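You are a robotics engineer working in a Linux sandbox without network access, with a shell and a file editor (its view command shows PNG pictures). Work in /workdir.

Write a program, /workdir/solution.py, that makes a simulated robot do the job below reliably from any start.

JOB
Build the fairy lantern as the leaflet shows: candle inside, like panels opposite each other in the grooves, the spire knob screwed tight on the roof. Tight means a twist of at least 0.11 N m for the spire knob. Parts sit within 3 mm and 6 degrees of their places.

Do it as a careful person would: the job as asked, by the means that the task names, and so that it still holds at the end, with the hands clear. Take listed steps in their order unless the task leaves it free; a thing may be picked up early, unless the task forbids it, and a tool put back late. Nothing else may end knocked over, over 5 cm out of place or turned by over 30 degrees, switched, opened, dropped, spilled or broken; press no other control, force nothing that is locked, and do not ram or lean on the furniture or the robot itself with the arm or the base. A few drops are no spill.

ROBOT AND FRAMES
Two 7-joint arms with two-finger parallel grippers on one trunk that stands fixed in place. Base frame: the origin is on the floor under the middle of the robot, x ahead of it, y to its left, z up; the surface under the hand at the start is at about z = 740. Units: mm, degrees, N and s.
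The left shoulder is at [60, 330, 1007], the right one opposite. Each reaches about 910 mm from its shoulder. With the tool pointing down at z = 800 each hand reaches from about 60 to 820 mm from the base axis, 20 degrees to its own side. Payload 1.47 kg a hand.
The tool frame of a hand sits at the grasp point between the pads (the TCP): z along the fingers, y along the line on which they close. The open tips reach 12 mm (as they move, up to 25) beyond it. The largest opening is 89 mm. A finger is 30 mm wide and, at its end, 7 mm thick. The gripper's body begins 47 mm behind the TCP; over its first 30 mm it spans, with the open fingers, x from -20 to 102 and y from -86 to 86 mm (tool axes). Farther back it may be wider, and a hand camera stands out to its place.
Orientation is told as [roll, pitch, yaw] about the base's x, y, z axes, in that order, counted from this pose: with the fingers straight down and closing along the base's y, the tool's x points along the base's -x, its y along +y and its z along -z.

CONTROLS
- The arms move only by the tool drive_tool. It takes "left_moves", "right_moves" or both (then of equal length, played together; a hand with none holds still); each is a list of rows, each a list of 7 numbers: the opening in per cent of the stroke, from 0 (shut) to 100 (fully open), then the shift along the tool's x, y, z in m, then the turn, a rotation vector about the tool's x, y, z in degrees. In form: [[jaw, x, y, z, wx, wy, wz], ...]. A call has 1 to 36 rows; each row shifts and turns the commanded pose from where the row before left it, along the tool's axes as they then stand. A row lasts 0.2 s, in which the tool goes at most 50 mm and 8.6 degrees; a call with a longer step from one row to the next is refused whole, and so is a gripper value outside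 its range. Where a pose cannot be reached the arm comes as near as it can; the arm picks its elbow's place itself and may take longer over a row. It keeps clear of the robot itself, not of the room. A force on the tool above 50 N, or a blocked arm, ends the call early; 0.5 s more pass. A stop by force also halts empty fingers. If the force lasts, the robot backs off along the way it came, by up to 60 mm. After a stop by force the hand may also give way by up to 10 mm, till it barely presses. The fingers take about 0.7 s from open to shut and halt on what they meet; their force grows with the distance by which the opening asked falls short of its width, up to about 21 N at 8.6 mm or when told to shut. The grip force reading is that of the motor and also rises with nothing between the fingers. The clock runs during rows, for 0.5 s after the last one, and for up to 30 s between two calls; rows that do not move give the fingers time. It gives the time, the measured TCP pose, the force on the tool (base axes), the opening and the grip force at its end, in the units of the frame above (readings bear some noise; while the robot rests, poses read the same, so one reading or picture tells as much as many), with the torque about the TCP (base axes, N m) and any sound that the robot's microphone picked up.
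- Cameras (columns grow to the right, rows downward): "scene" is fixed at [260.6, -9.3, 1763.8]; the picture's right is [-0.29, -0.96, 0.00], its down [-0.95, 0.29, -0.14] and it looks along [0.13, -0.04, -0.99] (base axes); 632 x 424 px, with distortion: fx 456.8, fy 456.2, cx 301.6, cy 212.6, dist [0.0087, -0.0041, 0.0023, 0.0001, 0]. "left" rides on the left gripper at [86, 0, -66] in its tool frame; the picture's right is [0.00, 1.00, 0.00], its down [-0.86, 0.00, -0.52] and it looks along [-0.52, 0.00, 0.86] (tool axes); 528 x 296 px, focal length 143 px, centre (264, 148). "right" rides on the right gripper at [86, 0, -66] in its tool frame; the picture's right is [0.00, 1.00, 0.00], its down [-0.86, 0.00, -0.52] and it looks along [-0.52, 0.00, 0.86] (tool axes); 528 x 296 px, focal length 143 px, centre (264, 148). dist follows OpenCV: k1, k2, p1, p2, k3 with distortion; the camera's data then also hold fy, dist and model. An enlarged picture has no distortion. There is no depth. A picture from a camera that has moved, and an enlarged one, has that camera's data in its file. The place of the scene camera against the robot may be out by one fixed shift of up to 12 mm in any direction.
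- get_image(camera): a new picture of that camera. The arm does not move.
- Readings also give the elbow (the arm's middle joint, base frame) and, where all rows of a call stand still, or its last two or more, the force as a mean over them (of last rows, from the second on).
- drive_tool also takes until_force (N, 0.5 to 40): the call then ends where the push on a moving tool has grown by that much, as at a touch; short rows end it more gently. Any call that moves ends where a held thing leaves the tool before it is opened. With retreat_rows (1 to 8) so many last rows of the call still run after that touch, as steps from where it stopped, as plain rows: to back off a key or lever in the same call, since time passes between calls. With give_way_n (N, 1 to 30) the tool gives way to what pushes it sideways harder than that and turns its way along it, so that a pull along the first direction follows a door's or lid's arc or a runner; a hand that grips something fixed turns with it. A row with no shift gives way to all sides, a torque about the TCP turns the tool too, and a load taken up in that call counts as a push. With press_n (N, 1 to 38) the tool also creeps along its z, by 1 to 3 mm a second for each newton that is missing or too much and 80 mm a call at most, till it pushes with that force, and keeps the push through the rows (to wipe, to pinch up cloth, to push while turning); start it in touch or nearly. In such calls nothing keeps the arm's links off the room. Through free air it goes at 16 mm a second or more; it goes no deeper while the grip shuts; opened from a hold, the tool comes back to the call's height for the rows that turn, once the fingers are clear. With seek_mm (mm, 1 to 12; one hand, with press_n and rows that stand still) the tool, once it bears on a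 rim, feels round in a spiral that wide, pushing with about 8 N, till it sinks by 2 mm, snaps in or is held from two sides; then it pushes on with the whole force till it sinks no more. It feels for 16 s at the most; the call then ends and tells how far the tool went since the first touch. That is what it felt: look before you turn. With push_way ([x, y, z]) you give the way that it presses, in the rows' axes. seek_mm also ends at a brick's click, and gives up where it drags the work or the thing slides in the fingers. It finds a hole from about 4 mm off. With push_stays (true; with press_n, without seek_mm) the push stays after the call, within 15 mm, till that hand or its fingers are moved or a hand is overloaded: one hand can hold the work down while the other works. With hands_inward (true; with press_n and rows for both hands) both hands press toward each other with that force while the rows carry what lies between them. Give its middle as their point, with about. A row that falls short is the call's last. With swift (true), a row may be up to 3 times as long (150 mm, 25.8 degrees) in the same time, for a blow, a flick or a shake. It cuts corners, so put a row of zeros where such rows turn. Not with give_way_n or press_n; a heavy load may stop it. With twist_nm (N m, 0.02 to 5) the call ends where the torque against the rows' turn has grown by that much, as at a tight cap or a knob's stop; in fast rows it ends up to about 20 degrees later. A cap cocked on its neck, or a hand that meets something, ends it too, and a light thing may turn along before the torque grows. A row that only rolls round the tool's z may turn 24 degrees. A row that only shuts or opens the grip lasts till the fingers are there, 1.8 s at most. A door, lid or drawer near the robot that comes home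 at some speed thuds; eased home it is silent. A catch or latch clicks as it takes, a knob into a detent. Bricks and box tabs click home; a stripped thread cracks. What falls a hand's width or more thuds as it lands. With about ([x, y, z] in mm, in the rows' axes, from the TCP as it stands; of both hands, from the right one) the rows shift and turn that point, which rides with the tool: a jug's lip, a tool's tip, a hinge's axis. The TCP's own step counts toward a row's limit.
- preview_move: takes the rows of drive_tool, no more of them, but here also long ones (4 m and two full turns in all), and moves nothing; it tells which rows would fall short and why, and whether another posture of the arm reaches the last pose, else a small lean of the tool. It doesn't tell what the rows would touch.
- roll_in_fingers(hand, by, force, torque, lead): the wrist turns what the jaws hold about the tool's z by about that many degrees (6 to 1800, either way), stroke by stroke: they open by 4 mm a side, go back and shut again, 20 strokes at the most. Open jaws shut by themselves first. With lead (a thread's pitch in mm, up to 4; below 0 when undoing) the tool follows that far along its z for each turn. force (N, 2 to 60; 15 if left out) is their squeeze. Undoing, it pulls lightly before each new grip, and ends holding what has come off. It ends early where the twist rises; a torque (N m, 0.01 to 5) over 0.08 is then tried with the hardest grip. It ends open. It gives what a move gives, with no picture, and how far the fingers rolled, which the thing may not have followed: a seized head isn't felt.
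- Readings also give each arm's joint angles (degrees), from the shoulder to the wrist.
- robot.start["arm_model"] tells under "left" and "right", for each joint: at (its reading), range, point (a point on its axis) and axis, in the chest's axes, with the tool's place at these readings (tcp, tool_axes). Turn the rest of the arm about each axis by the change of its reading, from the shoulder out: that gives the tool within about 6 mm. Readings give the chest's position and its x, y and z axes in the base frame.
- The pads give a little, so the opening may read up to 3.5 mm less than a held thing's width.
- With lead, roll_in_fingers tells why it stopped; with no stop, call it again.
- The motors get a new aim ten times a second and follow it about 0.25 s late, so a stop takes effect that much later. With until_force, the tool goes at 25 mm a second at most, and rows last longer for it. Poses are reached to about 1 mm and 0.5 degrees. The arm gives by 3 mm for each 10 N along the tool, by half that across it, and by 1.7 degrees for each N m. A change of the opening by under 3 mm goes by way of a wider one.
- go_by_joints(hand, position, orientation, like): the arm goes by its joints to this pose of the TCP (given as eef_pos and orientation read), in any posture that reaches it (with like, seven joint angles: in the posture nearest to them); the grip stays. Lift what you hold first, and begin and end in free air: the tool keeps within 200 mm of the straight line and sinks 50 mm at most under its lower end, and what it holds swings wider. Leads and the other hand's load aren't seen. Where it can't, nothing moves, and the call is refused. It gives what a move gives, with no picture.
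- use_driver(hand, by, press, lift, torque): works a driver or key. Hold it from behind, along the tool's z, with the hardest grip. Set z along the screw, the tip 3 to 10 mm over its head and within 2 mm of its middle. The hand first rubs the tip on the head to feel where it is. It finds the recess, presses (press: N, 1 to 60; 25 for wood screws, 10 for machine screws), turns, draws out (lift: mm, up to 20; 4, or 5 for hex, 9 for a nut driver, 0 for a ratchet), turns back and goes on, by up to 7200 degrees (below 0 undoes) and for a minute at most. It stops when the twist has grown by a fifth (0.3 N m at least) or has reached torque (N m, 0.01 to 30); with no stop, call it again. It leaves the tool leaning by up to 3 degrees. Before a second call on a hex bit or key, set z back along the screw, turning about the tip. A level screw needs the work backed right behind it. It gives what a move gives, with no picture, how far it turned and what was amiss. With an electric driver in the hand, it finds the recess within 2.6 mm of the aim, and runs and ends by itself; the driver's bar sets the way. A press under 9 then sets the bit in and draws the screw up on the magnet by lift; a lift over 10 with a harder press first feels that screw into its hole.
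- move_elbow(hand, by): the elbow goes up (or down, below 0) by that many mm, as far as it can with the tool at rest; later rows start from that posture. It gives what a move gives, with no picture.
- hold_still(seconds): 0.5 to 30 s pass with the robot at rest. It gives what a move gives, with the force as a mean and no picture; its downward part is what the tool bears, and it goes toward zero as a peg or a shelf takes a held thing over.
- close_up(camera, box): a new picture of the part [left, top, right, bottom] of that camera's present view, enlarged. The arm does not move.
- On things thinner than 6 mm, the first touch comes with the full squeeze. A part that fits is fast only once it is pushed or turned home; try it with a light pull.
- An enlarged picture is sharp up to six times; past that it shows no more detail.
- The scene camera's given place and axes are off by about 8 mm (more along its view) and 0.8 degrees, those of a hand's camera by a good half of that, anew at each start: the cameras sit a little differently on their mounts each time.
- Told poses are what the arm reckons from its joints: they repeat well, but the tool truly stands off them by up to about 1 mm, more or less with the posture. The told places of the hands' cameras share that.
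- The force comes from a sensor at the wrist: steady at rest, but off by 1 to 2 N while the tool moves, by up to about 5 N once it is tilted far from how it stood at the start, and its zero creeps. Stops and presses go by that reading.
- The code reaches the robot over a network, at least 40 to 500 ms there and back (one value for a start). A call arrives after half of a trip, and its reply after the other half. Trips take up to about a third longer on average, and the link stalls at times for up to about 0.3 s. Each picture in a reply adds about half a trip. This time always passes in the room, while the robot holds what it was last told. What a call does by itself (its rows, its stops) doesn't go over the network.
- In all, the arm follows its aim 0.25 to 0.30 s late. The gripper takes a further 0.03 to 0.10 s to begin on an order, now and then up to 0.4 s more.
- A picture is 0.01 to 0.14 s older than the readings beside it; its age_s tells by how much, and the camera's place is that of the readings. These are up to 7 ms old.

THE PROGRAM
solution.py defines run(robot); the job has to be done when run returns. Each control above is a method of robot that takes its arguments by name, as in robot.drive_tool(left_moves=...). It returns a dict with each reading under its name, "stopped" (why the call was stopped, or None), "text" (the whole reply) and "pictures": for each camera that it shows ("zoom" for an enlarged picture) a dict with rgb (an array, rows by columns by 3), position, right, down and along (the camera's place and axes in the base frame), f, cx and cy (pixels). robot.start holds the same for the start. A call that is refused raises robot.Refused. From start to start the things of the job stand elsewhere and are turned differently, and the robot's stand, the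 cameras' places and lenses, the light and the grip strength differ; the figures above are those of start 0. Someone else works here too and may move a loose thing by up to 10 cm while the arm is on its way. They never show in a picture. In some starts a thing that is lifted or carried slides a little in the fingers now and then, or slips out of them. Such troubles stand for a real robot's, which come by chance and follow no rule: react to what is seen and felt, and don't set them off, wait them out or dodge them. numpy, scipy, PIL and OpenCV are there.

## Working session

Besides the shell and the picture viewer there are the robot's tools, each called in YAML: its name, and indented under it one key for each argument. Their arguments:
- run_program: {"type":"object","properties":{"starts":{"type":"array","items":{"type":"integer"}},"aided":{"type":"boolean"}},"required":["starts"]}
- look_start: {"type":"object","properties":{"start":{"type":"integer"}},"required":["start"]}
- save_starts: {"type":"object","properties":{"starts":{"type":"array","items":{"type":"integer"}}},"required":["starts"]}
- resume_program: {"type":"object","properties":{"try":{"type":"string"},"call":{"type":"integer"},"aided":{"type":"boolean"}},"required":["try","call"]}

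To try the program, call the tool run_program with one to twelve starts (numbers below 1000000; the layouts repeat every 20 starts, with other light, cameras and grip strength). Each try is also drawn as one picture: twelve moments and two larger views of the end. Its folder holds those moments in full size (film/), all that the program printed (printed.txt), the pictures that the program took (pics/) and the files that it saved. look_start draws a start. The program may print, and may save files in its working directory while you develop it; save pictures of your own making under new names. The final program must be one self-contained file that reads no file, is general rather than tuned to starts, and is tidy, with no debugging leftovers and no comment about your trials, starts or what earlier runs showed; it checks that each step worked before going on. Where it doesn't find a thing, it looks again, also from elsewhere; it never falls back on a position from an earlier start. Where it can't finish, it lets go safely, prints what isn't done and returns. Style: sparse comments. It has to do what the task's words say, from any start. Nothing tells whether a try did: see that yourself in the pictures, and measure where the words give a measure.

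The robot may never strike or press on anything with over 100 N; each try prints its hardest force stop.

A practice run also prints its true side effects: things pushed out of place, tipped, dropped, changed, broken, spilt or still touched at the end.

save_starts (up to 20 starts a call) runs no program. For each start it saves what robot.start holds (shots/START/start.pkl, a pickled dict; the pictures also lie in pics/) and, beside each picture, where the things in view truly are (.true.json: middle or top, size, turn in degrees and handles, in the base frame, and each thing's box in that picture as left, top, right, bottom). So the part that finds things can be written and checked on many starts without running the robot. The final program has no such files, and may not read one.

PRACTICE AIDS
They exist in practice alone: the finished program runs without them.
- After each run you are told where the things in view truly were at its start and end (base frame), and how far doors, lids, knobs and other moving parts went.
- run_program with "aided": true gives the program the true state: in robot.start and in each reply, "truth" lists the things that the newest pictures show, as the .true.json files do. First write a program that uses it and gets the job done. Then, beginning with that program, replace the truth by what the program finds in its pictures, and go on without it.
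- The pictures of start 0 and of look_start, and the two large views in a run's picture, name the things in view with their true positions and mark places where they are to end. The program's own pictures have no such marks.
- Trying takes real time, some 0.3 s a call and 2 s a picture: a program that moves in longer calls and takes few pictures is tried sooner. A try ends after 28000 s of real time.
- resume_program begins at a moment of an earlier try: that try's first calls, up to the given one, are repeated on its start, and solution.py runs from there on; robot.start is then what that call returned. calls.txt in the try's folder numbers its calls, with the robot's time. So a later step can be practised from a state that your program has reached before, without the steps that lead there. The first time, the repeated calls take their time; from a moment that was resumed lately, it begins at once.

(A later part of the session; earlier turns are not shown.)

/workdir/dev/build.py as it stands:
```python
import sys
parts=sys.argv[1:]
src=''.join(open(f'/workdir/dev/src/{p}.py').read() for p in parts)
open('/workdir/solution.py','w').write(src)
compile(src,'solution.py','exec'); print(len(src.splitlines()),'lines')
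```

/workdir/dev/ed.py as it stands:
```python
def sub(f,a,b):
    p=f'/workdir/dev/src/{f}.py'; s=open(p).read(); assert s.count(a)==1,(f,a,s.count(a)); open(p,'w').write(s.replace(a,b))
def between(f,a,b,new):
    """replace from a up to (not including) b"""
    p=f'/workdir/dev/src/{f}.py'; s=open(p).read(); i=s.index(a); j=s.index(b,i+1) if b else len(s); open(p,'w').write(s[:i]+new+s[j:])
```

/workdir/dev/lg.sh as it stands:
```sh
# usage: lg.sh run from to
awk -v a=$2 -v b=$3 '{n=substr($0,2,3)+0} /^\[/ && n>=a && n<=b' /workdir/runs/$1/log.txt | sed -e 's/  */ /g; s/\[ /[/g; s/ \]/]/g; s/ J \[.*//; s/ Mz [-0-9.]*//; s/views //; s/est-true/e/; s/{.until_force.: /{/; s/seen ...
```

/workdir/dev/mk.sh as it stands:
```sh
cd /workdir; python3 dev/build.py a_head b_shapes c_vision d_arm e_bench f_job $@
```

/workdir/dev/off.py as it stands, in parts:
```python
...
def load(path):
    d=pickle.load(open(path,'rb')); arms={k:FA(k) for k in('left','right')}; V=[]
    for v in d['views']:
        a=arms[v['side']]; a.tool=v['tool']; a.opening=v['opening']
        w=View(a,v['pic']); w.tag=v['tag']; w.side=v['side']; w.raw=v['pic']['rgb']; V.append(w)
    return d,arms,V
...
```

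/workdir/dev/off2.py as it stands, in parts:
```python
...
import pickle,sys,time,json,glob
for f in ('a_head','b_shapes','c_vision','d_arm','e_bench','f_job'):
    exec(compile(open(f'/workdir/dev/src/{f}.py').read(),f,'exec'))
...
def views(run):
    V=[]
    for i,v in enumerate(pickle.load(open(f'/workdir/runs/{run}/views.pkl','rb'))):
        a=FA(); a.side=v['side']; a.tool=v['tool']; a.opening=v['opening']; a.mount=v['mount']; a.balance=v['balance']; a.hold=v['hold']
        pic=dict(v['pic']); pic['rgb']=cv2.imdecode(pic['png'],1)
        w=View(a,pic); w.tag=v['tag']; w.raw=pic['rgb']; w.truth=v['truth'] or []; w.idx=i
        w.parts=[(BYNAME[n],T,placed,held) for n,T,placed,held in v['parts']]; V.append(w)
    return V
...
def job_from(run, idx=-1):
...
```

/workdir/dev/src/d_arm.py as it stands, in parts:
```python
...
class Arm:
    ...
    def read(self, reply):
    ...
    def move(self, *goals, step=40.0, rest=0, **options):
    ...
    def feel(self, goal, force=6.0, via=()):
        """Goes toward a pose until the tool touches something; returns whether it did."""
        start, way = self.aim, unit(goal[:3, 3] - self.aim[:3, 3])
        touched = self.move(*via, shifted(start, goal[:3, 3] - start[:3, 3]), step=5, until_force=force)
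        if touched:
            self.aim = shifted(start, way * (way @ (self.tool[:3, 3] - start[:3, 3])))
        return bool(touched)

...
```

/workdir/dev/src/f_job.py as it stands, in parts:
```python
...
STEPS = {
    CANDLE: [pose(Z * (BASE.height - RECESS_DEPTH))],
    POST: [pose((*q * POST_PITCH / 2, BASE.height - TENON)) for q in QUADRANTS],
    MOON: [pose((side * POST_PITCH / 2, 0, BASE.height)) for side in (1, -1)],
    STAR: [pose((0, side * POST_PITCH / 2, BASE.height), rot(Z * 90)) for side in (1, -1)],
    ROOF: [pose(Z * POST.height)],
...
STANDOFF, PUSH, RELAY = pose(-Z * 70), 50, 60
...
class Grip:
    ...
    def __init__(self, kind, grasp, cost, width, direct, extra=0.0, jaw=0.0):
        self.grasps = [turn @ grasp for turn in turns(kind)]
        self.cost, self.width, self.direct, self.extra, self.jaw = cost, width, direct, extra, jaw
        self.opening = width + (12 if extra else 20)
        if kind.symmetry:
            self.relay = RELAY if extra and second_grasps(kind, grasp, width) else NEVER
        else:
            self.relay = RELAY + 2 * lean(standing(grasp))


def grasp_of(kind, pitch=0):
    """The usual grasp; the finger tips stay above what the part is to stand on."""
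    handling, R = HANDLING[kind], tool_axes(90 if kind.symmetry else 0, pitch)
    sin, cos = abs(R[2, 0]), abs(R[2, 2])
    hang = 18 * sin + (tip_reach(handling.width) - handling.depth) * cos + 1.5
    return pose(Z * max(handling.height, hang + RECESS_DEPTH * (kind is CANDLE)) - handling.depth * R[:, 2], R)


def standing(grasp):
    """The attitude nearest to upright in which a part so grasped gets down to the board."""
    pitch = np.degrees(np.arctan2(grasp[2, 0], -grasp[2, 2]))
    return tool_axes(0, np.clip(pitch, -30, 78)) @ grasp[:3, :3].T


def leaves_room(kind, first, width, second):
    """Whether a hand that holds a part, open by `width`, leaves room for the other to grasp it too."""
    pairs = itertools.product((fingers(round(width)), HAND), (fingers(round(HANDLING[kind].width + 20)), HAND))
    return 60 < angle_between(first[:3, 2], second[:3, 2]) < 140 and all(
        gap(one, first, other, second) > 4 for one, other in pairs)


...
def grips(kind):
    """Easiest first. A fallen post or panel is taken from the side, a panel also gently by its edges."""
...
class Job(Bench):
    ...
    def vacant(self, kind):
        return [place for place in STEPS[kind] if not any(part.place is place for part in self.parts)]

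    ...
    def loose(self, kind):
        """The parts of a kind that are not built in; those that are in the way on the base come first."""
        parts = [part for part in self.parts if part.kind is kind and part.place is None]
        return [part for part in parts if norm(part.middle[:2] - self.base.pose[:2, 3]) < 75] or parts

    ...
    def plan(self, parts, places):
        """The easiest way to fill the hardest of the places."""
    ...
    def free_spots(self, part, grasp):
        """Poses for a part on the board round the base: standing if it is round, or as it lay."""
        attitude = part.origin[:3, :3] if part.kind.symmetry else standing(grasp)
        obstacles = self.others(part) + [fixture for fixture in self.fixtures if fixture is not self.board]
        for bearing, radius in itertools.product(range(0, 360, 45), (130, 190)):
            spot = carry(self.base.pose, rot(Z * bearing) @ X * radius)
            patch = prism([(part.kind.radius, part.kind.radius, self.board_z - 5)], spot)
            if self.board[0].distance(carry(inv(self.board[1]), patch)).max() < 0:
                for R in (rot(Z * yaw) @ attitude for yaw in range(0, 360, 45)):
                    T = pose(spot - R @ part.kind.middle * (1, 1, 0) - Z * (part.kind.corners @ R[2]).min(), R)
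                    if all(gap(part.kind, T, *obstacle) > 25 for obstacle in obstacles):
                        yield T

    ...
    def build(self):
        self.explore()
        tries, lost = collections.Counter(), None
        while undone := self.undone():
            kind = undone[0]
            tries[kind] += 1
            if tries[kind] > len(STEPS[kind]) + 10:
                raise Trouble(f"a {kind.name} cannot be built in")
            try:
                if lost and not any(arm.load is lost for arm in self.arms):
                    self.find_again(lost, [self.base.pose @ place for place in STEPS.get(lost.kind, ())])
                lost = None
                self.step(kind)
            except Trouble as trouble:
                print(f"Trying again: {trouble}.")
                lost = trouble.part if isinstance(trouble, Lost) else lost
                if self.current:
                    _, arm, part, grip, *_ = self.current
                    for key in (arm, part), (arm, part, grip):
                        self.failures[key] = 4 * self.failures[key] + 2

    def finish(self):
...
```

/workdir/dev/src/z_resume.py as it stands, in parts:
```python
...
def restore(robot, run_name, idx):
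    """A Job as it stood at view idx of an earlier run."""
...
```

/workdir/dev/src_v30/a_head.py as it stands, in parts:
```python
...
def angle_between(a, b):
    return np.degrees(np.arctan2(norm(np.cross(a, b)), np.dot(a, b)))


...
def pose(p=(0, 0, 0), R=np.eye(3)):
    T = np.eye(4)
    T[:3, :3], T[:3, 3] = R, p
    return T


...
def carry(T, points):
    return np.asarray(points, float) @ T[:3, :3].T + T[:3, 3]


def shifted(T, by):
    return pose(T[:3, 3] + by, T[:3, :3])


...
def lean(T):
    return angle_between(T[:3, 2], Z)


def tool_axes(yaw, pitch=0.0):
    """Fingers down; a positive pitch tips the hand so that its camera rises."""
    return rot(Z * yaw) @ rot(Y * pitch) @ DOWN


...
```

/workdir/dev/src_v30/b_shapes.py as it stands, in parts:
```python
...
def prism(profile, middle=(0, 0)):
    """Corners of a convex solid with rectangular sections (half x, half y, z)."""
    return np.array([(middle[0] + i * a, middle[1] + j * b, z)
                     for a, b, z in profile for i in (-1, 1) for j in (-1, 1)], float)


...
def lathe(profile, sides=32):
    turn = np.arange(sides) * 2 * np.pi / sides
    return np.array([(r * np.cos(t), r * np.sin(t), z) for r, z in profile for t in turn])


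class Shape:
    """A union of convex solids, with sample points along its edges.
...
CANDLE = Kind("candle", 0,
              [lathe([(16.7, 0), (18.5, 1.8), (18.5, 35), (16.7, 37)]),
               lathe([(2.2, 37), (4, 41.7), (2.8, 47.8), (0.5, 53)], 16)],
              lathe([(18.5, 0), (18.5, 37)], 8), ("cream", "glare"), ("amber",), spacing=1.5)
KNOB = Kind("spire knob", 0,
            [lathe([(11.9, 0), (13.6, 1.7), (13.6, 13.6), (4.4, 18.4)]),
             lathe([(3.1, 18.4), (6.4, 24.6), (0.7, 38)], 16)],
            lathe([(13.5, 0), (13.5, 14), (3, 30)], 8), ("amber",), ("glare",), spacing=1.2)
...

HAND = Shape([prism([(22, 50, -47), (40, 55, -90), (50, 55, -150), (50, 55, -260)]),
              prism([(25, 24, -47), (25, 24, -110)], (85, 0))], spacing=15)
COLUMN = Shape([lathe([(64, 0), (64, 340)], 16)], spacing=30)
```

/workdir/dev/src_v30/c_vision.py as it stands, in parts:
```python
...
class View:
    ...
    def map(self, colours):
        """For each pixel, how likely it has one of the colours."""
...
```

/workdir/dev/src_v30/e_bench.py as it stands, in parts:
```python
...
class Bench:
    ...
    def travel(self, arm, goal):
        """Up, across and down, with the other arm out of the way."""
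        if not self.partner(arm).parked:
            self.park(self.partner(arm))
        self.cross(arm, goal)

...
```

```bash
cd /workdir; sh dev/lg.sh 035_start400 8 530 170 | grep -v " fit " | grep -v twist
```

```text
[9 924] seize right tcp [474.9 -332.6 778.4] yaw -90 tip [-0.1 0.1] w 26.7 F [0 -0.4 -0.4]
[10 925] NOTE bad place [377.8 -44.6 768.7] 75.21641224746834
[24 958] find_again [344.7 -44.8 761] lean 116.4 yaw 126.3 | e [-1.3 0.2 0] tilt 118 yaw -63.0 cpu 9.7
[24 958] plan spire knob cost 209.9 left at [344.7 -44.8 761] pitch 90 w 27 relay -> [0 0 180] 
[34 998] drive 11 {4} left tcp [342.4 -18.2 783.1] yaw -15 tip [12.4 -38] w 0.0 F [-0.2 -0.2 -0.1]
[35 1002] drive 13 {6.0} STOPPED left tcp [330.5 -62 784.8] yaw -15 tip [12.4 -38] w 0.0 F [-0.1 -0.1 -0.4]
[36 1004] TROUBLE in fetch : a spire knob lay where no hand could take it
[48 1026] find_again [334.1 -87.7 760.7] lean 114.6 yaw 115.3 | e [-0.9 0.3 -0.3] tilt 118 yaw 5.0 cpu 10.7
[48 1026] plan spire knob cost 210.5 left at [334.1 -87.7 760.7] pitch 90 w 27 relay -> [0 0 180] 
[56 1057] plan spire knob cost 211.7 left at [334.7 -87.8 760.2] pitch 90 w 27 relay -> [0 0 180] 
[62 1074] drive 13 {6} STOPPED left tcp [326.3 -82.6 778.7] yaw -31 tip [-14.3 -24.1] w 47.1 F [-0.2 -0.1 0.4]
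[64 1077] seize left tcp [325.3 -81.7 780.8] yaw -31 tip [-14.3 -24] w 26.1 F [-0.1 -0.2 -0.3]
[68 1093] drive 8 {4} STOPPED left tcp [422 -144.9 788.3] yaw 180 tip [-0.1 -78.1] w 26.1 F [0.2 -0.1 -1.2]
[70 1097] plan spire knob cost 39.4 left at [444.9 -144.9 783.2] pitch 0 w 27 -> [0 0 180] 
[76 1109] plan spire knob cost 38.9 left at [439.4 -144.8 769.9] pitch 0 w 27 -> [0 0 180] 
[83 1126] seize left tcp [439.8 -145 778] yaw 90 tip [0 -0.1] w 26.1 F [-0.2 -0.4 -0.1]
[84 1127] NOTE bad place [431.8 -139.6 768.7] 29.59187680209345
[99 1163] find_again [397.6 -137.8 760.6] lean 116.6 yaw -122.3 | e [-1.4 -0.8 -0.4] tilt 118 yaw 106.0 cpu 8.2
[99 1163] plan spire knob cost 293.2 left at [397.6 -137.8 760.6] pitch 90 w 27 relay -> [0 0 180] 
[107 1190] plan spire knob cost 308.8 left at [398.7 -137.4 760.3] pitch 90 w 27 relay -> [0 0 180] 
[114 1206] seize left tcp [390.1 -142.9 780.3] yaw 26 tip [12.1 -24.8] w 26.4 F [-2 0.1 6.8]
[118 1220] drive 8 {4} STOPPED left tcp [422.7 -144.6 787.8] yaw 180 tip [0 -78] w 26.4 F [1.1 -0.4 0.4]
[120 1224] plan spire knob cost 39.4 right at [444.6 -144.6 783.5] pitch 0 w 27 -> [0 0 180] 
[127 1242] plan spire knob cost 34.9 right at [440 -145.5 771.1] pitch 0 w 27 -> [0 0 180] 
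[134 1258] seize right tcp [440.3 -145.7 778.8] yaw 90 tip [-0 -0.1] w 26.1 F [0 -0.2 -1]
[135 1260] NOTE bad place [453.8 -108.9 768.3] 224.96657443044927
[141 1281] MISSED [534.6 -138.3 1042.7] yaw -20 right tcp [532.6 -139.1 956.3] yaw -20 tip [21.5 58.2] w 88.8 F [-1.4 -1.7 -1.5]
[152 1300] find_again [482.5 -120 760.2] lean 116.8 yaw 69.4 | e [0.5 -0 -0.8] tilt 118 yaw -50.0 cpu 9.4
[152 1300] plan spire knob cost 378.5 right at [482.5 -120 760.2] pitch 90 w 27 relay -> [0 0 180] 
[158 1329] drive 11 {4} right tcp [521.1 -127.2 783.4] yaw 90 tip [18.8 6.3] w 0.0 F [-0.5 -0.6 -0.7]
[159 1332] drive 13 {6.0} right tcp [459.6 -126.8 783.7] yaw 90 tip [18.8 6.2] w 0.0 F [0.1 -0.6 -0.5]
[160 1334] TROUBLE in fetch : a spire knob lay where no hand could take it
[172 1358] find_again [443.9 -114 760.5] lean 116.3 yaw 56.8 | e [-0.1 -0 0.5] tilt 117 yaw -64.0 cpu 10.2
[172 1358] plan spire knob cost 266.7 right at [443.9 -114 760.5] pitch 90 w 27 relay -> [0 0 180] 
[176 1376] plan spire knob cost 266.6 right at [443.9 -114 760.3] pitch 90 w 27 relay -> [0 0 180] 
[181 1388] seize right tcp [452.6 -119.1 780] yaw 146 tip [14.5 21.2] w 26.1 F [0.1 -1.9 5.2]
[182 1390] TROUBLE in fetch : a spire knob slipped out of the fingers
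[188 1402] find_again [453.1 -106.9 760.8] lean 116.0 yaw 8.9 | e [-0.9 -0.9 -0.2] tilt 118 yaw 16.0 cpu 13.0
[188 1402] plan spire knob cost 231.2 right at [453.1 -106.9 760.8] pitch 90 w 27 relay -> [0 0 180] 
[192 1423] plan spire knob cost 230.3 right at [453.2 -106.2 761.2] pitch 90 w 27 relay -> [0 0 180] 
[197 1436] seize right tcp [455.2 -115.4 780.3] yaw 99 tip [26 4.3] w 26.1 F [-2.6 -2.3 6.3]
[201 1450] drive 8 {4} STOPPED right tcp [444.3 -165.8 787.7] yaw -90 tip [77.9 -0.3] w 26.1 F [-1 -1.2 -1.2]
[203 1454] plan spire knob cost 44.0 left at [444.4 -144.8 783.3] pitch 0 w 27 -> [0 0 180] 
[211 1474] plan spire knob cost 35.1 left at [443.9 -148.6 770.9] pitch 0 w 27 -> [0 0 180] 
[218 1490] seize left tcp [444.1 -149.2 778] yaw 90 tip [0 0] w 26.1 F [-0.4 -0.7 -0.2]
[219 1492] NOTE bad place [350.3 -20.4 768.3] 1000.0
[220 1499] STOP drive_tool stopped in row 35 (left hand): the held thing left the tool; the commanded pose is now the measured one
[220 1499] SOUND ['heard: thud']
[220 1499] TROUBLE in cross : a spire knob slipped out of the fingers
[230 1516] find_again [332.6 1.7 769.5] lean 0.3 yaw 0.0 | e [-0.4 0.7 -0.5] tilt 0 yaw -70.0 cpu 11.5
[230 1516] plan spire knob cost 48.6 right at [332.6 1.7 769.5] pitch 0 w 27 -> [0 0 180] 
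[240 1549] plan spire knob cost 45.6 right at [332.3 1.3 770.9] pitch 0 w 27 -> [0 0 180] 
[246 1563] drive 13 {6} STOPPED right tcp [333.3 2.4 803.7] yaw -0 tip [0.1 -0.1] w 46.8 F [-0.8 -0.1 0.2]
[247 1565] TROUBLE in seize : a spire knob was in the fingers' way
```

```bash
cd /workdir; grep -E "^\[(24[0-9]| 3[45]) " runs/035_start400/log.txt | cut -c1-260; sed -n '240,250p' runs/035_start400/calls.txt | cut -c1-250; ls runs/035_start400 runs/035_start400/film
```

```text
[ 34   998]    drive 11 {'until_force': 4}  left tcp [342.4 -18.2 783.1] yaw -15 tip [ 12.4 -38. ] w 0.0 F [-0.2 -0.2 -0.1] Mz 0.02 J [ 60  17   5 134 -66  46 -75]
[ 35  1002]    drive 13 {'until_force': 6.0} STOPPED left tcp [330.5 -62.  784.8] yaw -15 tip [ 12.4 -38. ] w 0.0 F [-0.1 -0.1 -0.4] Mz 0.01 J [ 62  22   8 126 -62  50 -76]
[240  1549]    fit spire knob views [49, 50] sc 0.72 [76 74] seen 205 moved [-0.3 -0.4  1.4  0.   0.2 -0. ] [332.3   1.3 770.9] lean 0.1 yaw -0.0 | est-true [-0.7  0.3  0.9] tilt 0 yaw -70.0
[240  1549]    fit spire knob views [49, 50] sc 0.72 [76 74] seen 205 moved [-0.3 -0.4  1.4  0.  -0.1 -0. ] [332.3   1.3 770.9] lean 0.1 yaw -0.0 | est-true [-0.7  0.3  0.9] tilt 0 yaw -70.0
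[240  1549] plan spire knob cost 45.6 right at [332.3   1.3 770.9] pitch 0 w 27 -> [  0.   0. 180.] 
[244  1559]    fit spire knob views [49, 50, 51] sc 0.71 [75 73 70] seen 305 moved [-0.   0.1 -0.   0.  -0.   0. ] [332.3   1.4 770.9] lean 0.0 yaw -0.0 | est-true [-0.7  0.4  0.9] tilt 0 yaw -70.0
[246  1563]    drive 13 {'until_force': 6} STOPPED right tcp [333.3   2.4 803.7] yaw -0 tip [ 0.1 -0.1] w 46.8 F [-0.8 -0.1  0.2] Mz -0.03 J [  51    9   -1  137    0   34 -129]
[247  1565] TROUBLE in seize : a spire knob was in the fingers' way
240 549.1 s drive_tool
241 549.5 s close_up
242 557.1 s drive_tool
243 561.4 s go_by_joints
244 563.5 s drive_tool
245 563.9 s close_up
246 567.5 s drive_tool
247 567.8 s close_up
248 571.0 s go_by_joints
249 572.7 s drive_tool
250 573.1 s close_up
runs/035_start400:
calls.txt
film
film.png
log.txt
pics
printed.txt
solution.py
views.pkl

runs/035_start400/film:
00_903s.png
01_953s.png
02_1004s.png
03_1057s.png
04_1113s.png
05_1175s.png
06_1238s.png
07_1312s.png
08_1382s.png
09_1459s.png
10_1539s.png
11_1572s.png
```

View /workdir/runs/035_start400/film.png

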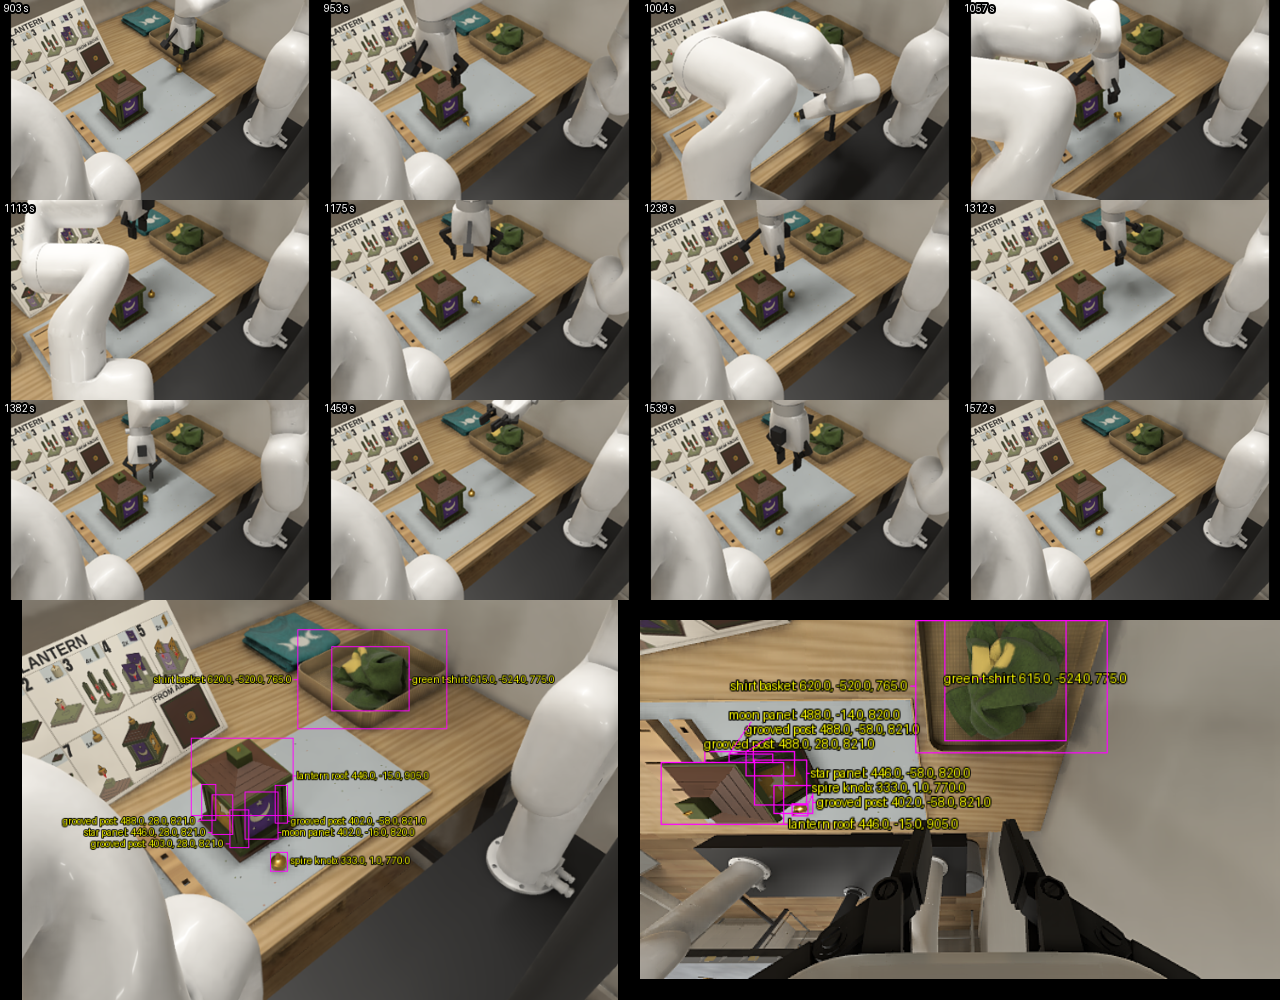

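```bash
cd /workdir; cat > dev/src/z_exp.py <<'E'

def _run(robot):
    J = restore(robot, '020_start400', 33); arm = J.arms[1]; arm.jaw = 47
    for x, yaw in ((333, 0), (333, 0), (326, 0), (340, 0), (319, 0), (333, 25), (333, -25)):
        T = pose((x, 1, 778), tool_axes(yaw))
        J.travel(arm, T @ STANDOFF); arm.move(T @ pose(-Z * 60)); r = arm.feel(T)
        print(x, yaw, r, arm.tool[:3, 3], arm.force, arm.moment)
        if r:
            arm.move(shifted(arm.aim, -Z * 1.5), rest=3); print('   ', arm.tool[:3, 3], arm.force, arm.moment.tolist())
        arm.move(T @ STANDOFF)
    J.finish()
E
sh dev/mk.sh z_debug z_resume z_exp
```

```text
1713 lines
```

resume_program:
  try: "020_start400"
  call: 384
  aided: true

```text
start 400: the program ran to its end; ended at 981 s after 36 calls; force stops 0; side effects: none; picture: runs/036_start400/film.png
truly, at the start (base frame, mm): electric candle middle [289.0, -199.0, 777.0], turned -52.0 degrees; grooved post middle [330.0, 145.0, 813.0], turned -90.0 degrees; grooved post middle [400.0, 145.0, 813.0], turned -90.0 degrees; grooved post middle [470.0, 145.0, 813.0], turned -90.0 degrees; grooved post middle [540.0, 145.0, 813.0], turned -90.0 degrees; moon panel middle [327.0, 247.0, 803.0], turned -90.0 degrees; star panel middle [397.0, 247.0, 803.0], turned -90.0 degrees; moon panel middle [537.0, 247.0, 803.0], turned -90.0 degrees; star panel middle [467.0, 247.0, 803.0], turned -90.0 degrees; lantern roof middle [531.0, -205.0, 785.0], turned 75.0 degrees; spire knob middle [475.0, -333.0, 770.0], turned -38.0 degrees; lantern base middle [445.0, -15.0, 761.0], turned -90.0 degrees; lantern project board middle [435.0, -15.0, 754.0], turned -90.0 degrees; purple t-shirt middle [625.0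, 494.0, 775.0], its own corners (two of the hem, then the upper outer ends) [[668.0, 494.0, 745.0], [625.0, 510.0, 745.0], [576.0, 574.0, 745.0], [636.0, 388.0, 747.0]], the middle of its top edge [575.0, 469.0, 745.0], 20% lying open; shirt basket middle [620.0, 490.0, 765.0], turned -90.0 degrees; lantern leaflet middle [774.0, 67.0, 873.0], turned -82.0 degrees
truly, at the end (base frame, mm): grooved post middle [489.0, 28.0, 821.0], turned -90.0 degrees; grooved post middle [402.0, -58.0, 821.0], turned -1.0 degrees; grooved post middle [489.0, -58.0, 821.0], turned 90.0 degrees; grooved post middle [403.0, 28.0, 821.0], turned -91.0 degrees; moon panel middle [488.0, -15.0, 820.0], turned 90.0 degrees; star panel middle [446.0, 28.0, 820.0], turned 0.0 degrees; moon panel middle [403.0, -15.0, 820.0], turned -90.0 degrees; star panel middle [446.0, -58.0, 820.0], turned 0.0 degrees; lantern roof middle [446.0, -14.0, 905.0], turned -90.0 degrees; spire knob middle [475.0, -333.0, 770.0], turned -38.0 degrees; green t-shirt middle [615.0, -524.0, 775.0], its own corners (two of the hem, then the upper outer ends) [[572.0, -524.0, 745.0], [615.0, -540.0, 745.0], [664.0, -604.0, 745.0], [604.0, -418.0, 747.0]], the middle of its top edge [665.0, -499.0, 745.0], 20% lying open; shirt basket middle [620.0, -520.0, 765.0], turned -90.0 degrees; purple t-shirt middle [625.0, 494.0, 775.0], its own corners (two of the hem, then the upper outer ends) [[668.0, 494.0, 745.0], [625.0, 510.0, 745.0], [576.0, 574.0, 745.0], [636.0, 388.0, 747.0]], the middle of its top edge [575.0, 469.0, 745.0], 20% lying open; shirt basket middle [620.0, 490.0, 765.0], turned -90.0 degrees
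333 0 True [333.4   1.1 803.5] [-0.5  0.  -0.4] [-0.  -0.1 -0. ]
    [332.9   0.1 803.5] [-0.1  0.2  0.8] [-0.02, -0.08, 0.0]
333 0 True [333.7   2.  804.4] [-0.7 -0.9  0.4] [ 0.1 -0.1 -0. ]
    [333.1   1.3 804.1] [-0.5 -0.4  1.7] [0.03, -0.18, -0.01]
326 0 False [326.2   1.  777.1] [-0.1 -0.2 -0.5] [ 0.  0. -0.]
340 0 True [340.5   1.1 808.2] [-0.7  0.2 -0.7] [-0.  -0.1 -0. ]
    [340.5   1.1 807.8] [-0.2 -0.4  2.1] [0.01, -0.15, -0.02]
319 0 False [318.5   0.9 776.9] [-0.3  0.  -0.6] [ 0. -0. -0.]
333 25 True [333.1   1.3 805. ] [-1.  -0.6 -0.2] [ 0.1 -0.1 -0. ]
    [332.8   1.  804.7] [-0.4  0.   1.1] [0.01, -0.15, -0.01]
333 -25 True [333.4   2.5 804.4] [-0.7  0.  -1. ] [ 0.  -0.1 -0. ]
    [333.6   2.4 804.1] [-0.6  0.   1.9] [-0.04, -0.22, -0.03]
t 981 calls 36 cpu 1
```

```bash
cd /workdir; grep -h -E "plan candle|put dz" runs/027_start5{06,12,16}/log.txt | grep -A1 "plan candle" | cut -c1-200; cat > /tmp/t2.py <<'E'
import sys
exec(open('/workdir/dev/off2.py').read())
OLD=HAND
NEW=Shape([prism([(22, 50, -47), (32, 52, -81)]), lathe([(57, -81), (57, -260)], 16), prism([(25, 24, -47), (25, 24, -110)], (85, 0))], spacing=15)
import glob
def first_whole(n):
    for r in sorted(glob.glob('/workdir/runs/0*'),reverse=True):
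        r=r.split('/')[-1]
        if int(r.split('start')[1])%20==n and 11<=int(r[:3])<=27:
            try:
                D=pickle.load(open(f'/workdir/runs/{r}/views.pkl','rb'))
            except Exception: continue
            if D and D[0]['tag']=='survey' and len(D[0]['parts'])==0 and len(D)>30: return r,min(i for i,v in enumerate(D) if len(v['parts'])>3)
def one(n):
    global HAND
    r,i=first_whole(n); out=[]
    for name,H in (('old',OLD),('new',NEW)):
        HAND=H; grips.cache_clear(); J,V=job_from(r,i); line=''
        for arm in J.arms: arm.parked=True
        for kind in STEPS:
            while J.vacant(kind) and J.loose(kind):
                p=J.plan(J.loose(kind),J.vacant(kind))
                if not p.arm: line+=f' {kind.name[:4]} NONE'; break
                pitch=round(angle_between(p.grasp[:3, 2], -Z) * (1 if p.grasp[2, 0] > -1e-6 else -1))
                line+=f" {kind.name[:2]}/{p.arm.side[0]}{pitch or ''}{'' if p.direct else 'R'}:{p.cost:.0f}"; p.part.place=p.place
        out.append(f'{n:2d} {name}{line}')
    return '\n'.join(out)
if __name__=='__main__':
    for H in (OLD,NEW):
        HAND=H; grips.cache_clear(); print({k.name:len(grips(k)) for k in STEPS})
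    from multiprocessing import Pool
    with Pool(4) as P: print('\n'.join(P.map(one,range(20))))
E
nproc; time python3 /tmp/t2.py
```

```text
[ 64   115] plan candle cost 293.5 left at [171.7 215.7 758.3] pitch 110 w 37 relay -> [ 0.  0. 14.] 
[ 70   150] plan candle cost 294.1 left at [172.6 216.1 757.7] pitch 110 w 37 relay -> [ 0.  0. 14.] 
[ 82   179] plan candle cost 19.7 left at [260.2 -49.  783.7] pitch 0 w 37 -> [ 0.  0. 14.] 
[ 88   193] plan candle cost 13.7 left at [275.6 -48.9 776.2] pitch 0 w 37 -> [ 0.  0. 14.] 
[ 99   218] put dz -0.8 left tcp [394.4  85.  800.3] yaw 90 tip [-0.1 -0. ] w 36.9 F [0.2 0.3 0. ] Mz -0.01 J [ 36   7   0 140   0  33 -54] 
--
[ 62    98] plan candle cost 55.3 right at [326.3 101.5 758.4] pitch 50 w 37 -> [ 0.  0. 14.] 
[ 70   137] plan candle cost 68.0 left at [328.5 102.8 758.3] pitch 70 w 37 -> [ 0.  0. 14.] 
[ 82   167] put dz -2.7 left tcp [531.2 -57.8 795. ] yaw 150 tip [-34.9 -61. ] w 36.4 F [ 1.3 -0.2  0.8] Mz 0.01 J [-93 -67 134 128  12 -59  45] 
--
[ 62   106] plan candle cost 54.1 left at [327.3 -95.1 758. ] pitch 50 w 37 -> [ 0.  0. 14.] 
[ 68   142] plan candle cost 60.4 left at [328.2 -95.5 758.4] pitch 70 w 37 -> [ 0.  0. 14.] 
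[ 80   170] put dz -0.3 left tcp [ 533.5 -107.2  797.3] yaw 150 tip [-35.  -60.4] w 36.3 F [-1.   2.4 -2.8] Mz -0.28 J [  41   35    6  117 -157   44  165] 
2
{'candle': 17, 'post': 22, 'moon panel': 46, 'star panel': 46, 'roof': 5, 'spire knob': 17}
{'candle': 17, 'post': 22, 'moon panel': 45, 'star panel': 45, 'roof': 5, 'spire knob': 17}
 0 old ca/r-15:28 po/l:1 po/l:1 po/l:1 po/l:2 mo/l:10 mo/r:21 st/l:11 st/l:11 ro/r:6 sp/r:24
 0 new ca/r-15:28 po/l:1 po/l:1 po/l:1 po/l:2 mo/l:10 mo/r:21 st/l:11 st/l:11 ro/r:6 sp/r:24
 1 old ca/l:13 po/l:1 po/l:1 po/l:1 po/l:1 mo/l:9 mo/l:10 st/l:10 st/l:10 ro/r:9 sp/r:42
 1 new ca/l:13 po/l:1 po/l:1 po/l:1 po/l:1 mo/l:9 mo/l:10 st/l:10 st/l:10 ro/r:9 sp/r:42
 2 old ca/l:19 po/l:2 po/l:1 po/l:1 po/l:1 mo/l:10 mo/l:19 st/l:11 st/l:11 ro/r:9 sp/r:35
 2 new ca/l:26 po/l:2 po/l:1 po/l:1 po/l:1 mo/l:10 mo/l:19 st/l:11 st/l:11 ro/r:9 sp/r:35
 3 old ca/l:20 po/l:2 po/l:1 po/l:2 po/l:1 mo/l:10 mo/l:19 st/l:11 st/l:11 ro/r:4 sp/l30R:122
 3 new ca/l:19 po/l:2 po/l:1 po/l:2 po/l:1 mo/l:10 mo/l:19 st/l:11 st/l:11 ro/r:4 sp/l30R:122
 4 old ca/l:18 po/l:1 po/l:3 po/l:1 po/r:5 mo/l:9 mo/l:33 st/l:11 st/l:12 ro/r:4 sp/l:41
 4 new ca/l:18 po/l:1 po/l:1 po/l:3 po/r:5 mo/l:9 mo/l:33 st/l:11 st/l:12 ro/r:4 sp/l:47
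 5 old ca/r:17 po/l:1 po/l:1 po/l:1 po/l:1 mo/l:9 mo/l:10 st/l:12 st/l:13 ro/r:4 sp/l:38
 5 new ca/r:17 po/l:1 po/l:1 po/l:1 po/l:1 mo/l:9 mo/l:10 st/l:12 st/l:13 ro/r:4 sp/l:42
 6 old ca/l110R:295 po/l:1 po/l:1 po/r:7 po/r:11 mo/l:9 mo/l30:54 st/l:11 st/l:26 ro/r:4 sp/r30R:111
 6 new ca/l110R:312 po/l:1 po/l:3 po/l:6 po/r:11 mo/l:9 mo/l30:52 st/l:11 st/l:26 ro/r:4 sp/r:54
 7 old ca/r:16 po/l:2 po/l:1 po/l:2 po/l:1 mo/l:9 mo/l:18 st/l:11 st/l:11 ro/r:7 sp/r-30R:104
 7 new ca/r:16 po/l:2 po/l:1 po/l:2 po/l:1 mo/l:10 mo/l:19 st/l:11 st/l:11 ro/r:7 sp/r-30R:104
 8 old ca/l:19 po/l:1 po/l:1 po/l:1 po/l:5 mo/l:10 mo/l:32 st/l:11 st/l:12 ro/r-15:10 sp/l:43
 8 new ca/l:19 po/l:1 po/l:1 po/l:1 po/l:5 mo/l:10 mo/l:32 st/l:11 st/l:12 ro/r-15:10 sp/l:38
 9 old ca/r:15 po/l:1 po/l:1 po/l:1 po/l:2 mo/l:10 mo/r:22 st/l:11 st/l:11 ro/r:4 sp/r:23
 9 new ca/r:15 po/l:1 po/l:1 po/l:1 po/l:2 mo/l:10 mo/r:22 st/l:11 st/l:11 ro/r:4 sp/r:23
10 old ca/l:15 po/l:1 po/l:1 po/l:3 po/r:9 mo/l:9 mo/l-30:50 st/l:12 st/l:27 ro/r:4 sp/r:67
10 new ca/l:15 po/l:1 po/l:1 po/l:3 po/r:9 mo/l:9 mo/l-30:50 st/l:13 st/l:28 ro/r:4 sp/r:67
11 old ca/l:17 po/l:1 po/l:2 po/l:1 po/l:1 mo/l:10 mo/l:13 st/l:11 st/l:11 ro/r15:11 sp/l:42
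11 new ca/l:17 po/l:1 po/l:2 po/l:1 po/l:1 mo/l:10 mo/l:13 st/l:11 st/l:11 ro/r15:11 sp/l:51
12 old ca/r50:55 po/l:1 po/l:1 po/l:2 po/l:1 mo/l:9 mo/l:10 st/l:11 st/l:11 ro/r:4 sp/r:50
12 new ca/r50:55 po/l:1 po/l:1 po/l:2 po/l:1 mo/l:9 mo/l:10 st/l:11 st/l:11 ro/r:4 sp/r:63
13 old ca/l:19 po/l:1 po/l:2 po/l:1 po/l:1 mo/l:9 mo/l:15 st/l:11 st/l:11 ro/l:6 sp/l:27
13 new ca/l:19 po/l:1 po/l:2 po/l:1 po/l:1 mo/l:9 mo/l:15 st/l:11 st/l:11 ro/l:6 sp/l:27
14 old ca/l:20 po/l:1 po/l:1 po/l:2 po/l:1 mo/l:10 mo/l:13 st/l:11 st/l:11 ro/r:6 sp/r:73
14 new ca/l:20 po/l:1 po/l:1 po/l:2 po/l:1 mo/l:10 mo/l:13 st/l:11 st/l:11 ro/r:6 sp/r:73
15 old ca/r:21 po/l:1 po/l:1 po/l:1 po/l:2 mo/l:10 mo/r:22 st/l:11 st/l:11 ro/r:6 sp/r:22
15 new ca/r:21 po/l:1 po/l:1 po/l:1 po/l:2 mo/l:10 mo/r:22 st/l:11 st/l:11 ro/r:6 sp/r:22
16 old ca/l50:55 po/r:2 po/l:1 po/l:1 po/l:1 mo/r:17 mo/l:9 st/r:12 st/l:11 ro/r:5 sp/r-30R:120
16 new ca/l50:55 po/r:2 po/l:1 po/l:3 po/l:1 mo/r:17 mo/l:9 st/r:12 st/l:11 ro/r:5 sp/r-30R:120
17 old ca/r:19 po/l:1 po/l:1 po/l:3 po/l:6 mo/l:9 mo/l:31 st/l:11 st/l:12 ro/r:4 sp/l:36
17 new ca/r:19 po/l:1 po/l:1 po/l:3 po/r:5 mo/l:10 mo/l:31 st/l:11 st/l:12 ro/r:4 sp/r:40
18 old ca/l:14 po/l:1 po/l:1 po/l:2 po/l:1 mo/l:10 mo/l:10 st/l:11 st/l:11 ro/l:6 sp/r:24
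18 new ca/l:14 po/l:1 po/l:2 po/l:1 po/l:1 mo/l:10 mo/l:10 st/l:11 st/l:11 ro/l:6 sp/r:24
19 old ca/l:24 po/l:1 po/l:1 po/l:2 po/l:2 mo/l:9 mo/l:13 st/l:11 st/l:11 ro/r:4 sp/l:40
19 new ca/l-15:34 po/l:1 po/l:1 po/l:2 po/l:2 mo/l:9 mo/l:13 st/l:11 st/l:11 ro/r:4 sp/l:46
real	2m30.383s
user	4m47.597s
sys	0m4.269s
```

```bash
cd /workdir; cat > /tmp/e.py <<'E'
exec(open('/workdir/dev/ed.py').read())
sub('b_shapes','''HAND = Shape([prism([(22, 50, -47), (40, 55, -90), (50, 55, -150), (50, 55, -260)]),
''','''HAND = Shape([prism([(22, 50, -47), (32, 52, -81)]), lathe([(57, -81), (57, -260)], 16),
''')
between('f_job','def standing(grasp):','def leaves_room','''def standing(kind, grasp):
    """The attitude nearest to upright in which a part so grasped gets down to the board before the hand does."""
    pitch, hand = np.degrees(np.arctan2(grasp[2, 0], -grasp[2, 2])), carry(grasp, HAND.corners)
    attitudes = (tool_axes(0, share * pitch) @ grasp[:3, :3].T for share in np.linspace(1, 0, 101))
    return next(R for R in attitudes if (hand @ R[2]).min() > (kind.corners @ R[2]).min() + 1.5)


''')
sub('f_job','lean(standing(grasp))','lean(standing(kind, grasp))')
sub('f_job','else standing(grasp)','else standing(part.kind, grasp)')
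sub('f_job','len(STEPS[kind]) + 10','len(STEPS[kind]) + 14')
E
python3 /tmp/e.py; cat > /tmp/t1.py <<'E'
exec(open('/workdir/dev/off2.py').read())
for k in (CANDLE,KNOB):
    print(k.name,[(p,round(lean(standing(k,grasp_of(k,p))))) for p in (0,15,-15,30,-30,50,-50,70,-70,80,90,-90,110,125)])
E
python3 /tmp/t1.py; rm -f dev/src/z_exp.py; echo "WHICH" > dev/drop.txt; sh dev/mk.sh z_debug
```

```text
candle [(0, 0), (15, 0), (-15, 0), (30, 0), (-30, 0), (50, 0), (-50, 8), (70, 0), (-70, 27), (80, 7), (90, 17), (-90, 49), (110, 35), (125, 51)]
spire knob [(0, 0), (15, 0), (-15, 0), (30, 0), (-30, 0), (50, 0), (-50, 10), (70, 1), (-70, 29), (80, 10), (90, 20), (-90, 50), (110, 40), (125, 55)]
1677 lines
```

run_program:
  starts: [606,616,603,612]
  aided: true

```text
start 606: the program ran to its end; ended at 869 s after 407 calls; force stops 0; side effects: none; picture: runs/037_start606/film.png
truly, at the start (base frame, mm): electric candle middle [172.0, 216.0, 758.0], turned 83.0 degrees; grooved post middle [280.0, 245.0, 813.0], turned -90.0 degrees; grooved post middle [350.0, 245.0, 813.0], turned -90.0 degrees; grooved post middle [420.0, 245.0, 813.0], turned -90.0 degrees; grooved post middle [490.0, 245.0, 813.0], turned -90.0 degrees; moon panel middle [277.0, 347.0, 803.0], turned -90.0 degrees; star panel middle [347.0, 347.0, 803.0], turned -90.0 degrees; moon panel middle [487.0, 347.0, 803.0], turned -90.0 degrees; star panel middle [417.0, 347.0, 803.0], turned -90.0 degrees; lantern roof middle [471.0, -150.0, 785.0], turned 126.0 degrees; spire knob middle [206.0, 141.0, 762.0], turned -121.0 degrees; green t-shirt middle [565.0, -424.0, 775.0], its own corners (two of the hem, then the upper outer ends) [[522.0, -424.0, 745.0], [565.0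, -440.0, 745.0], [614.0, -504.0, 745.0], [554.0, -318.0, 747.0]], the middle of its top edge [615.0, -399.0, 745.0], 20% lying open; shirt basket middle [570.0, -420.0, 765.0], turned -90.0 degrees; folded teal t-shirt middle [830.0, -380.0, 771.0], turned -89.0 degrees; folded teal t-shirt middle [840.0, -376.0, 750.0], turned -91.0 degrees; lantern leaflet middle [700.0, 10.0, 873.0], turned -82.0 degrees
truly, at the end (base frame, mm): electric candle middle [395.0, 85.0, 791.0], turned -34.0 degrees; grooved post middle [352.0, 129.0, 821.0], turned -91.0 degrees; grooved post middle [439.0, 127.0, 821.0], turned -91.0 degrees; grooved post middle [352.0, 43.0, 821.0], turned -1.0 degrees; grooved post middle [438.0, 42.0, 821.0], turned 88.0 degrees; moon panel middle [438.0, 85.0, 820.0], turned -91.0 degrees; star panel middle [396.0, 128.0, 820.0], turned -2.0 degrees; moon panel middle [352.0, 86.0, 820.0], turned 89.0 degrees; star panel middle [394.0, 42.0, 820.0], turned -2.0 degrees; lantern roof middle [395.0, 85.0, 905.0], turned -1.0 degrees; spire knob middle [395.0, 85.0, 950.0], turned 65.0 degrees; green t-shirt middle [565.0, -424.0, 775.0], its own corners (two of the hem, then the upper outer ends) [[522.0, -424.0, 745.0], [565.0, -440.0, 745.0], [614.0, -504.0, 745.0], [554.0, -318.0, 747.0]], the middle of its top edge [615.0, -399.0, 745.0], 20% lying open; purple t-shirt middle [575.0, 594.0, 775.0], its own corners (two of the hem, then the upper outer ends) [[618.0, 594.0, 745.0], [575.0, 610.0, 745.0], [526.0, 674.0, 745.0], [586.0, 488.0, 747.0]], the middle of its top edge [525.0, 569.0, 745.0], 20% lying open; shirt basket middle [570.0, -420.0, 765.0], turned -90.0 degrees; shirt basket middle [570.0, 590.0, 765.0], turned -90.0 degrees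; folded teal t-shirt middle [830.0, -380.0, 771.0], turned -89.0 degrees
The lantern is built.
t 869 calls 407 cpu 68

start 616: the program ran to its end; ended at 1002 s after 433 calls; force stops 0; side effects: none; picture: runs/037_start616/film.png
truly, at the start (base frame, mm): electric candle middle [327.0, -96.0, 758.0], turned -87.0 degrees; grooved post middle [430.0, 45.0, 813.0], turned -90.0 degrees; grooved post middle [500.0, 45.0, 813.0], turned -90.0 degrees; grooved post middle [570.0, 45.0, 813.0], turned -90.0 degrees; grooved post middle [640.0, 45.0, 813.0], turned -90.0 degrees; moon panel middle [427.0, 147.0, 803.0], turned -90.0 degrees; star panel middle [497.0, 147.0, 803.0], turned -90.0 degrees; moon panel middle [637.0, 147.0, 803.0], turned -90.0 degrees; star panel middle [567.0, 147.0, 803.0], turned -90.0 degrees; lantern roof middle [621.0, -359.0, 785.0], turned -116.0 degrees; spire knob middle [356.0, -260.0, 762.0], turned -95.0 degrees; lantern base middle [545.0, -115.0, 761.0], turned -90.0 degrees; lantern leaflet middle [838.0, -205.0, 873.0], turned -96.0 degrees; lantern project board middle [535.0, -115.0, 754.0], turned -90.0 degrees; green t-shirt middle [715.0, -624.0, 775.0], its own corners (two of the hem, then the upper outer ends) [[672.0, -624.0, 745.0], [715.0, -640.0, 745.0], [764.0, -704.0, 745.0], [704.0, -518.0, 747.0]], the middle of its top edge [765.0, -599.0, 745.0], 20% lying open; shirt basket middle [720.0, -620.0, 765.0], turned -90.0 degrees
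truly, at the end (base frame, mm): electric candle middle [545.0, -115.0, 791.0], turned 93.0 degrees; grooved post middle [588.0, -159.0, 821.0], turned 89.0 degrees; grooved post middle [589.0, -73.0, 821.0], turned -91.0 degrees; grooved post middle [502.0, -158.0, 821.0], turned -1.0 degrees; grooved post middle [503.0, -72.0, 821.0], turned -91.0 degrees; moon panel middle [502.0, -114.0, 820.0], turned -92.0 degrees; star panel middle [546.0, -72.0, 820.0], turned -1.0 degrees; moon panel middle [588.0, -116.0, 820.0], turned -91.0 degrees; star panel middle [544.0, -158.0, 820.0], turned -1.0 degrees; lantern roof middle [545.0, -115.0, 905.0], turned 88.0 degrees; spire knob middle [545.0, -115.0, 950.0], turned 38.0 degrees; green t-shirt middle [715.0, -624.0, 775.0], its own corners (two of the hem, then the upper outer ends) [[672.0, -624.0, 745.0], [715.0, -640.0, 745.0], [764.0, -704.0, 745.0], [704.0, -518.0, 747.0]], the middle of its top edge [765.0, -599.0, 745.0], 20% lying open; shirt basket middle [720.0, -620.0, 765.0], turned -90.0 degrees
Trying again: a moon panel slipped out of the fingers.
The lantern is built.
t 1002 calls 433 cpu 85

start 603: the program ran to its end; ended at 744 s after 371 calls; force stops 0; side effects: none; picture: runs/037_start603/film.png
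truly, at the start (base frame, mm): electric candle middle [308.0, -177.0, 777.0], turned -80.0 degrees; grooved post middle [330.0, 95.0, 813.0], turned -90.0 degrees; grooved post middle [400.0, 95.0, 813.0], turned -90.0 degrees; grooved post middle [470.0, 95.0, 813.0], turned -90.0 degrees; grooved post middle [540.0, 95.0, 813.0], turned -90.0 degrees; moon panel middle [327.0, 197.0, 803.0], turned -90.0 degrees; star panel middle [397.0, 197.0, 803.0], turned -90.0 degrees; moon panel middle [537.0, 197.0, 803.0], turned -90.0 degrees; star panel middle [467.0, 197.0, 803.0], turned -90.0 degrees; lantern roof middle [460.0, -337.0, 785.0], turned 103.0 degrees; spire knob middle [258.0, -158.0, 759.0], turned 14.0 degrees; lantern base middle [445.0, -65.0, 761.0], turned -90.0 degrees; lantern project board middle [435.0, -65.0, 754.0], turned -90.0 degrees; purple t-shirt middle [625.0, 444.0, 775.0], its own corners (two of the hem, then the upper outer ends) [[668.0, 444.0, 745.0], [625.0, 460.0, 745.0], [576.0, 524.0, 745.0], [636.0, 338.0, 747.0]], the middle of its top edge [574.0, 420.0, 745.0], 20% lying open; shirt basket middle [620.0, 440.0, 765.0], turned -90.0 degrees
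truly, at the end (base frame, mm): electric candle middle [445.0, -65.0, 791.0], turned 160.0 degrees; grooved post middle [402.0, -22.0, 821.0], turned -1.0 degrees; grooved post middle [489.0, -22.0, 821.0], turned -90.0 degrees; grooved post middle [402.0, -107.0, 821.0], turned 0.0 degrees; grooved post middle [488.0, -108.0, 821.0], turned 179.0 degrees; moon panel middle [488.0, -66.0, 820.0], turned -91.0 degrees; star panel middle [444.0, -108.0, 820.0], turned -1.0 degrees; moon panel middle [402.0, -64.0, 820.0], turned -91.0 degrees; star panel middle [446.0, -22.0, 820.0], turned -1.0 degrees; lantern roof middle [445.0, -65.0, 905.0], turned -92.0 degrees; spire knob middle [445.0, -65.0, 950.0], turned -64.0 degrees; green t-shirt middle [616.0, -574.0, 775.0], its own corners (two of the hem, then the upper outer ends) [[572.0, -574.0, 745.0], [615.0, -590.0, 745.0], [664.0, -654.0, 745.0], [605.0, -468.0, 747.0]], the middle of its top edge [666.0, -549.0, 745.0], 20% lying open; shirt basket middle [620.0, -570.0, 765.0], turned -90.0 degrees; purple t-shirt middle [625.0, 444.0, 775.0], its own corners (two of the hem, then the upper outer ends) [[668.0, 444.0, 745.0], [625.0, 460.0, 745.0], [576.0, 524.0, 745.0], [636.0, 338.0, 747.0]], the middle of its top edge [574.0, 420.0, 745.0], 20% lying open; shirt basket middle [620.0, 440.0, 765.0], turned -90.0 degrees
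The lantern is built.
t 744 calls 371 cpu 61

start 612: the program ran to its end; ended at 908 s after 403 calls; force stops 0; side effects: none; picture: runs/037_start612/film.png
truly, at the start (base frame, mm): electric candle middle [327.0, 103.0, 758.0], turned -88.0 degrees; grooved post middle [430.0, 95.0, 813.0], turned -90.0 degrees; grooved post middle [500.0, 95.0, 813.0], turned -90.0 degrees; grooved post middle [570.0, 95.0, 813.0], turned -90.0 degrees; grooved post middle [640.0, 95.0, 813.0], turned -90.0 degrees; moon panel middle [427.0, 197.0, 803.0], turned -90.0 degrees; star panel middle [497.0, 197.0, 803.0], turned -90.0 degrees; moon panel middle [637.0, 197.0, 803.0], turned -90.0 degrees; star panel middle [567.0, 197.0, 803.0], turned -90.0 degrees; lantern roof middle [580.0, -340.0, 785.0], turned 175.0 degrees; spire knob middle [652.0, -152.0, 770.0], turned -128.0 degrees; lantern base middle [545.0, -65.0, 761.0], turned -90.0 degrees; lantern project board middle [535.0, -65.0, 754.0], turned -90.0 degrees; purple t-shirt middle [725.0, 444.0, 775.0], its own corners (two of the hem, then the upper outer ends) [[768.0, 444.0, 745.0], [725.0, 460.0, 745.0], [676.0, 524.0, 745.0], [736.0, 338.0, 747.0]], the middle of its top edge [674.0, 420.0, 745.0], 20% lying open; shirt basket middle [720.0, 440.0, 765.0], turned -90.0 degrees
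truly, at the end (base frame, mm): electric candle middle [546.0, -65.0, 791.0], turned -93.0 degrees; grooved post middle [503.0, -22.0, 821.0], turned -2.0 degrees; grooved post middle [589.0, -23.0, 821.0], turned -91.0 degrees; grooved post middle [502.0, -107.0, 821.0], turned -1.0 degrees; grooved post middle [588.0, -109.0, 821.0], turned 89.0 degrees; moon panel middle [589.0, -66.0, 820.0], turned -91.0 degrees; star panel middle [547.0, -22.0, 820.0], turned -1.0 degrees; moon panel middle [502.0, -64.0, 820.0], turned -91.0 degrees; star panel middle [545.0, -108.0, 820.0], turned -2.0 degrees; lantern roof middle [545.0, -66.0, 905.0], turned -1.0 degrees; spire knob middle [545.0, -66.0, 950.0], turned 20.0 degrees; green t-shirt middle [716.0, -574.0, 775.0], its own corners (two of the hem, then the upper outer ends) [[672.0, -574.0, 745.0], [715.0, -590.0, 745.0], [764.0, -654.0, 745.0], [705.0, -468.0, 747.0]], the middle of its top edge [766.0, -549.0, 745.0], 20% lying open; shirt basket middle [720.0, -570.0, 765.0], turned -90.0 degrees
The lantern is built.
t 908 calls 403 cpu 72
```

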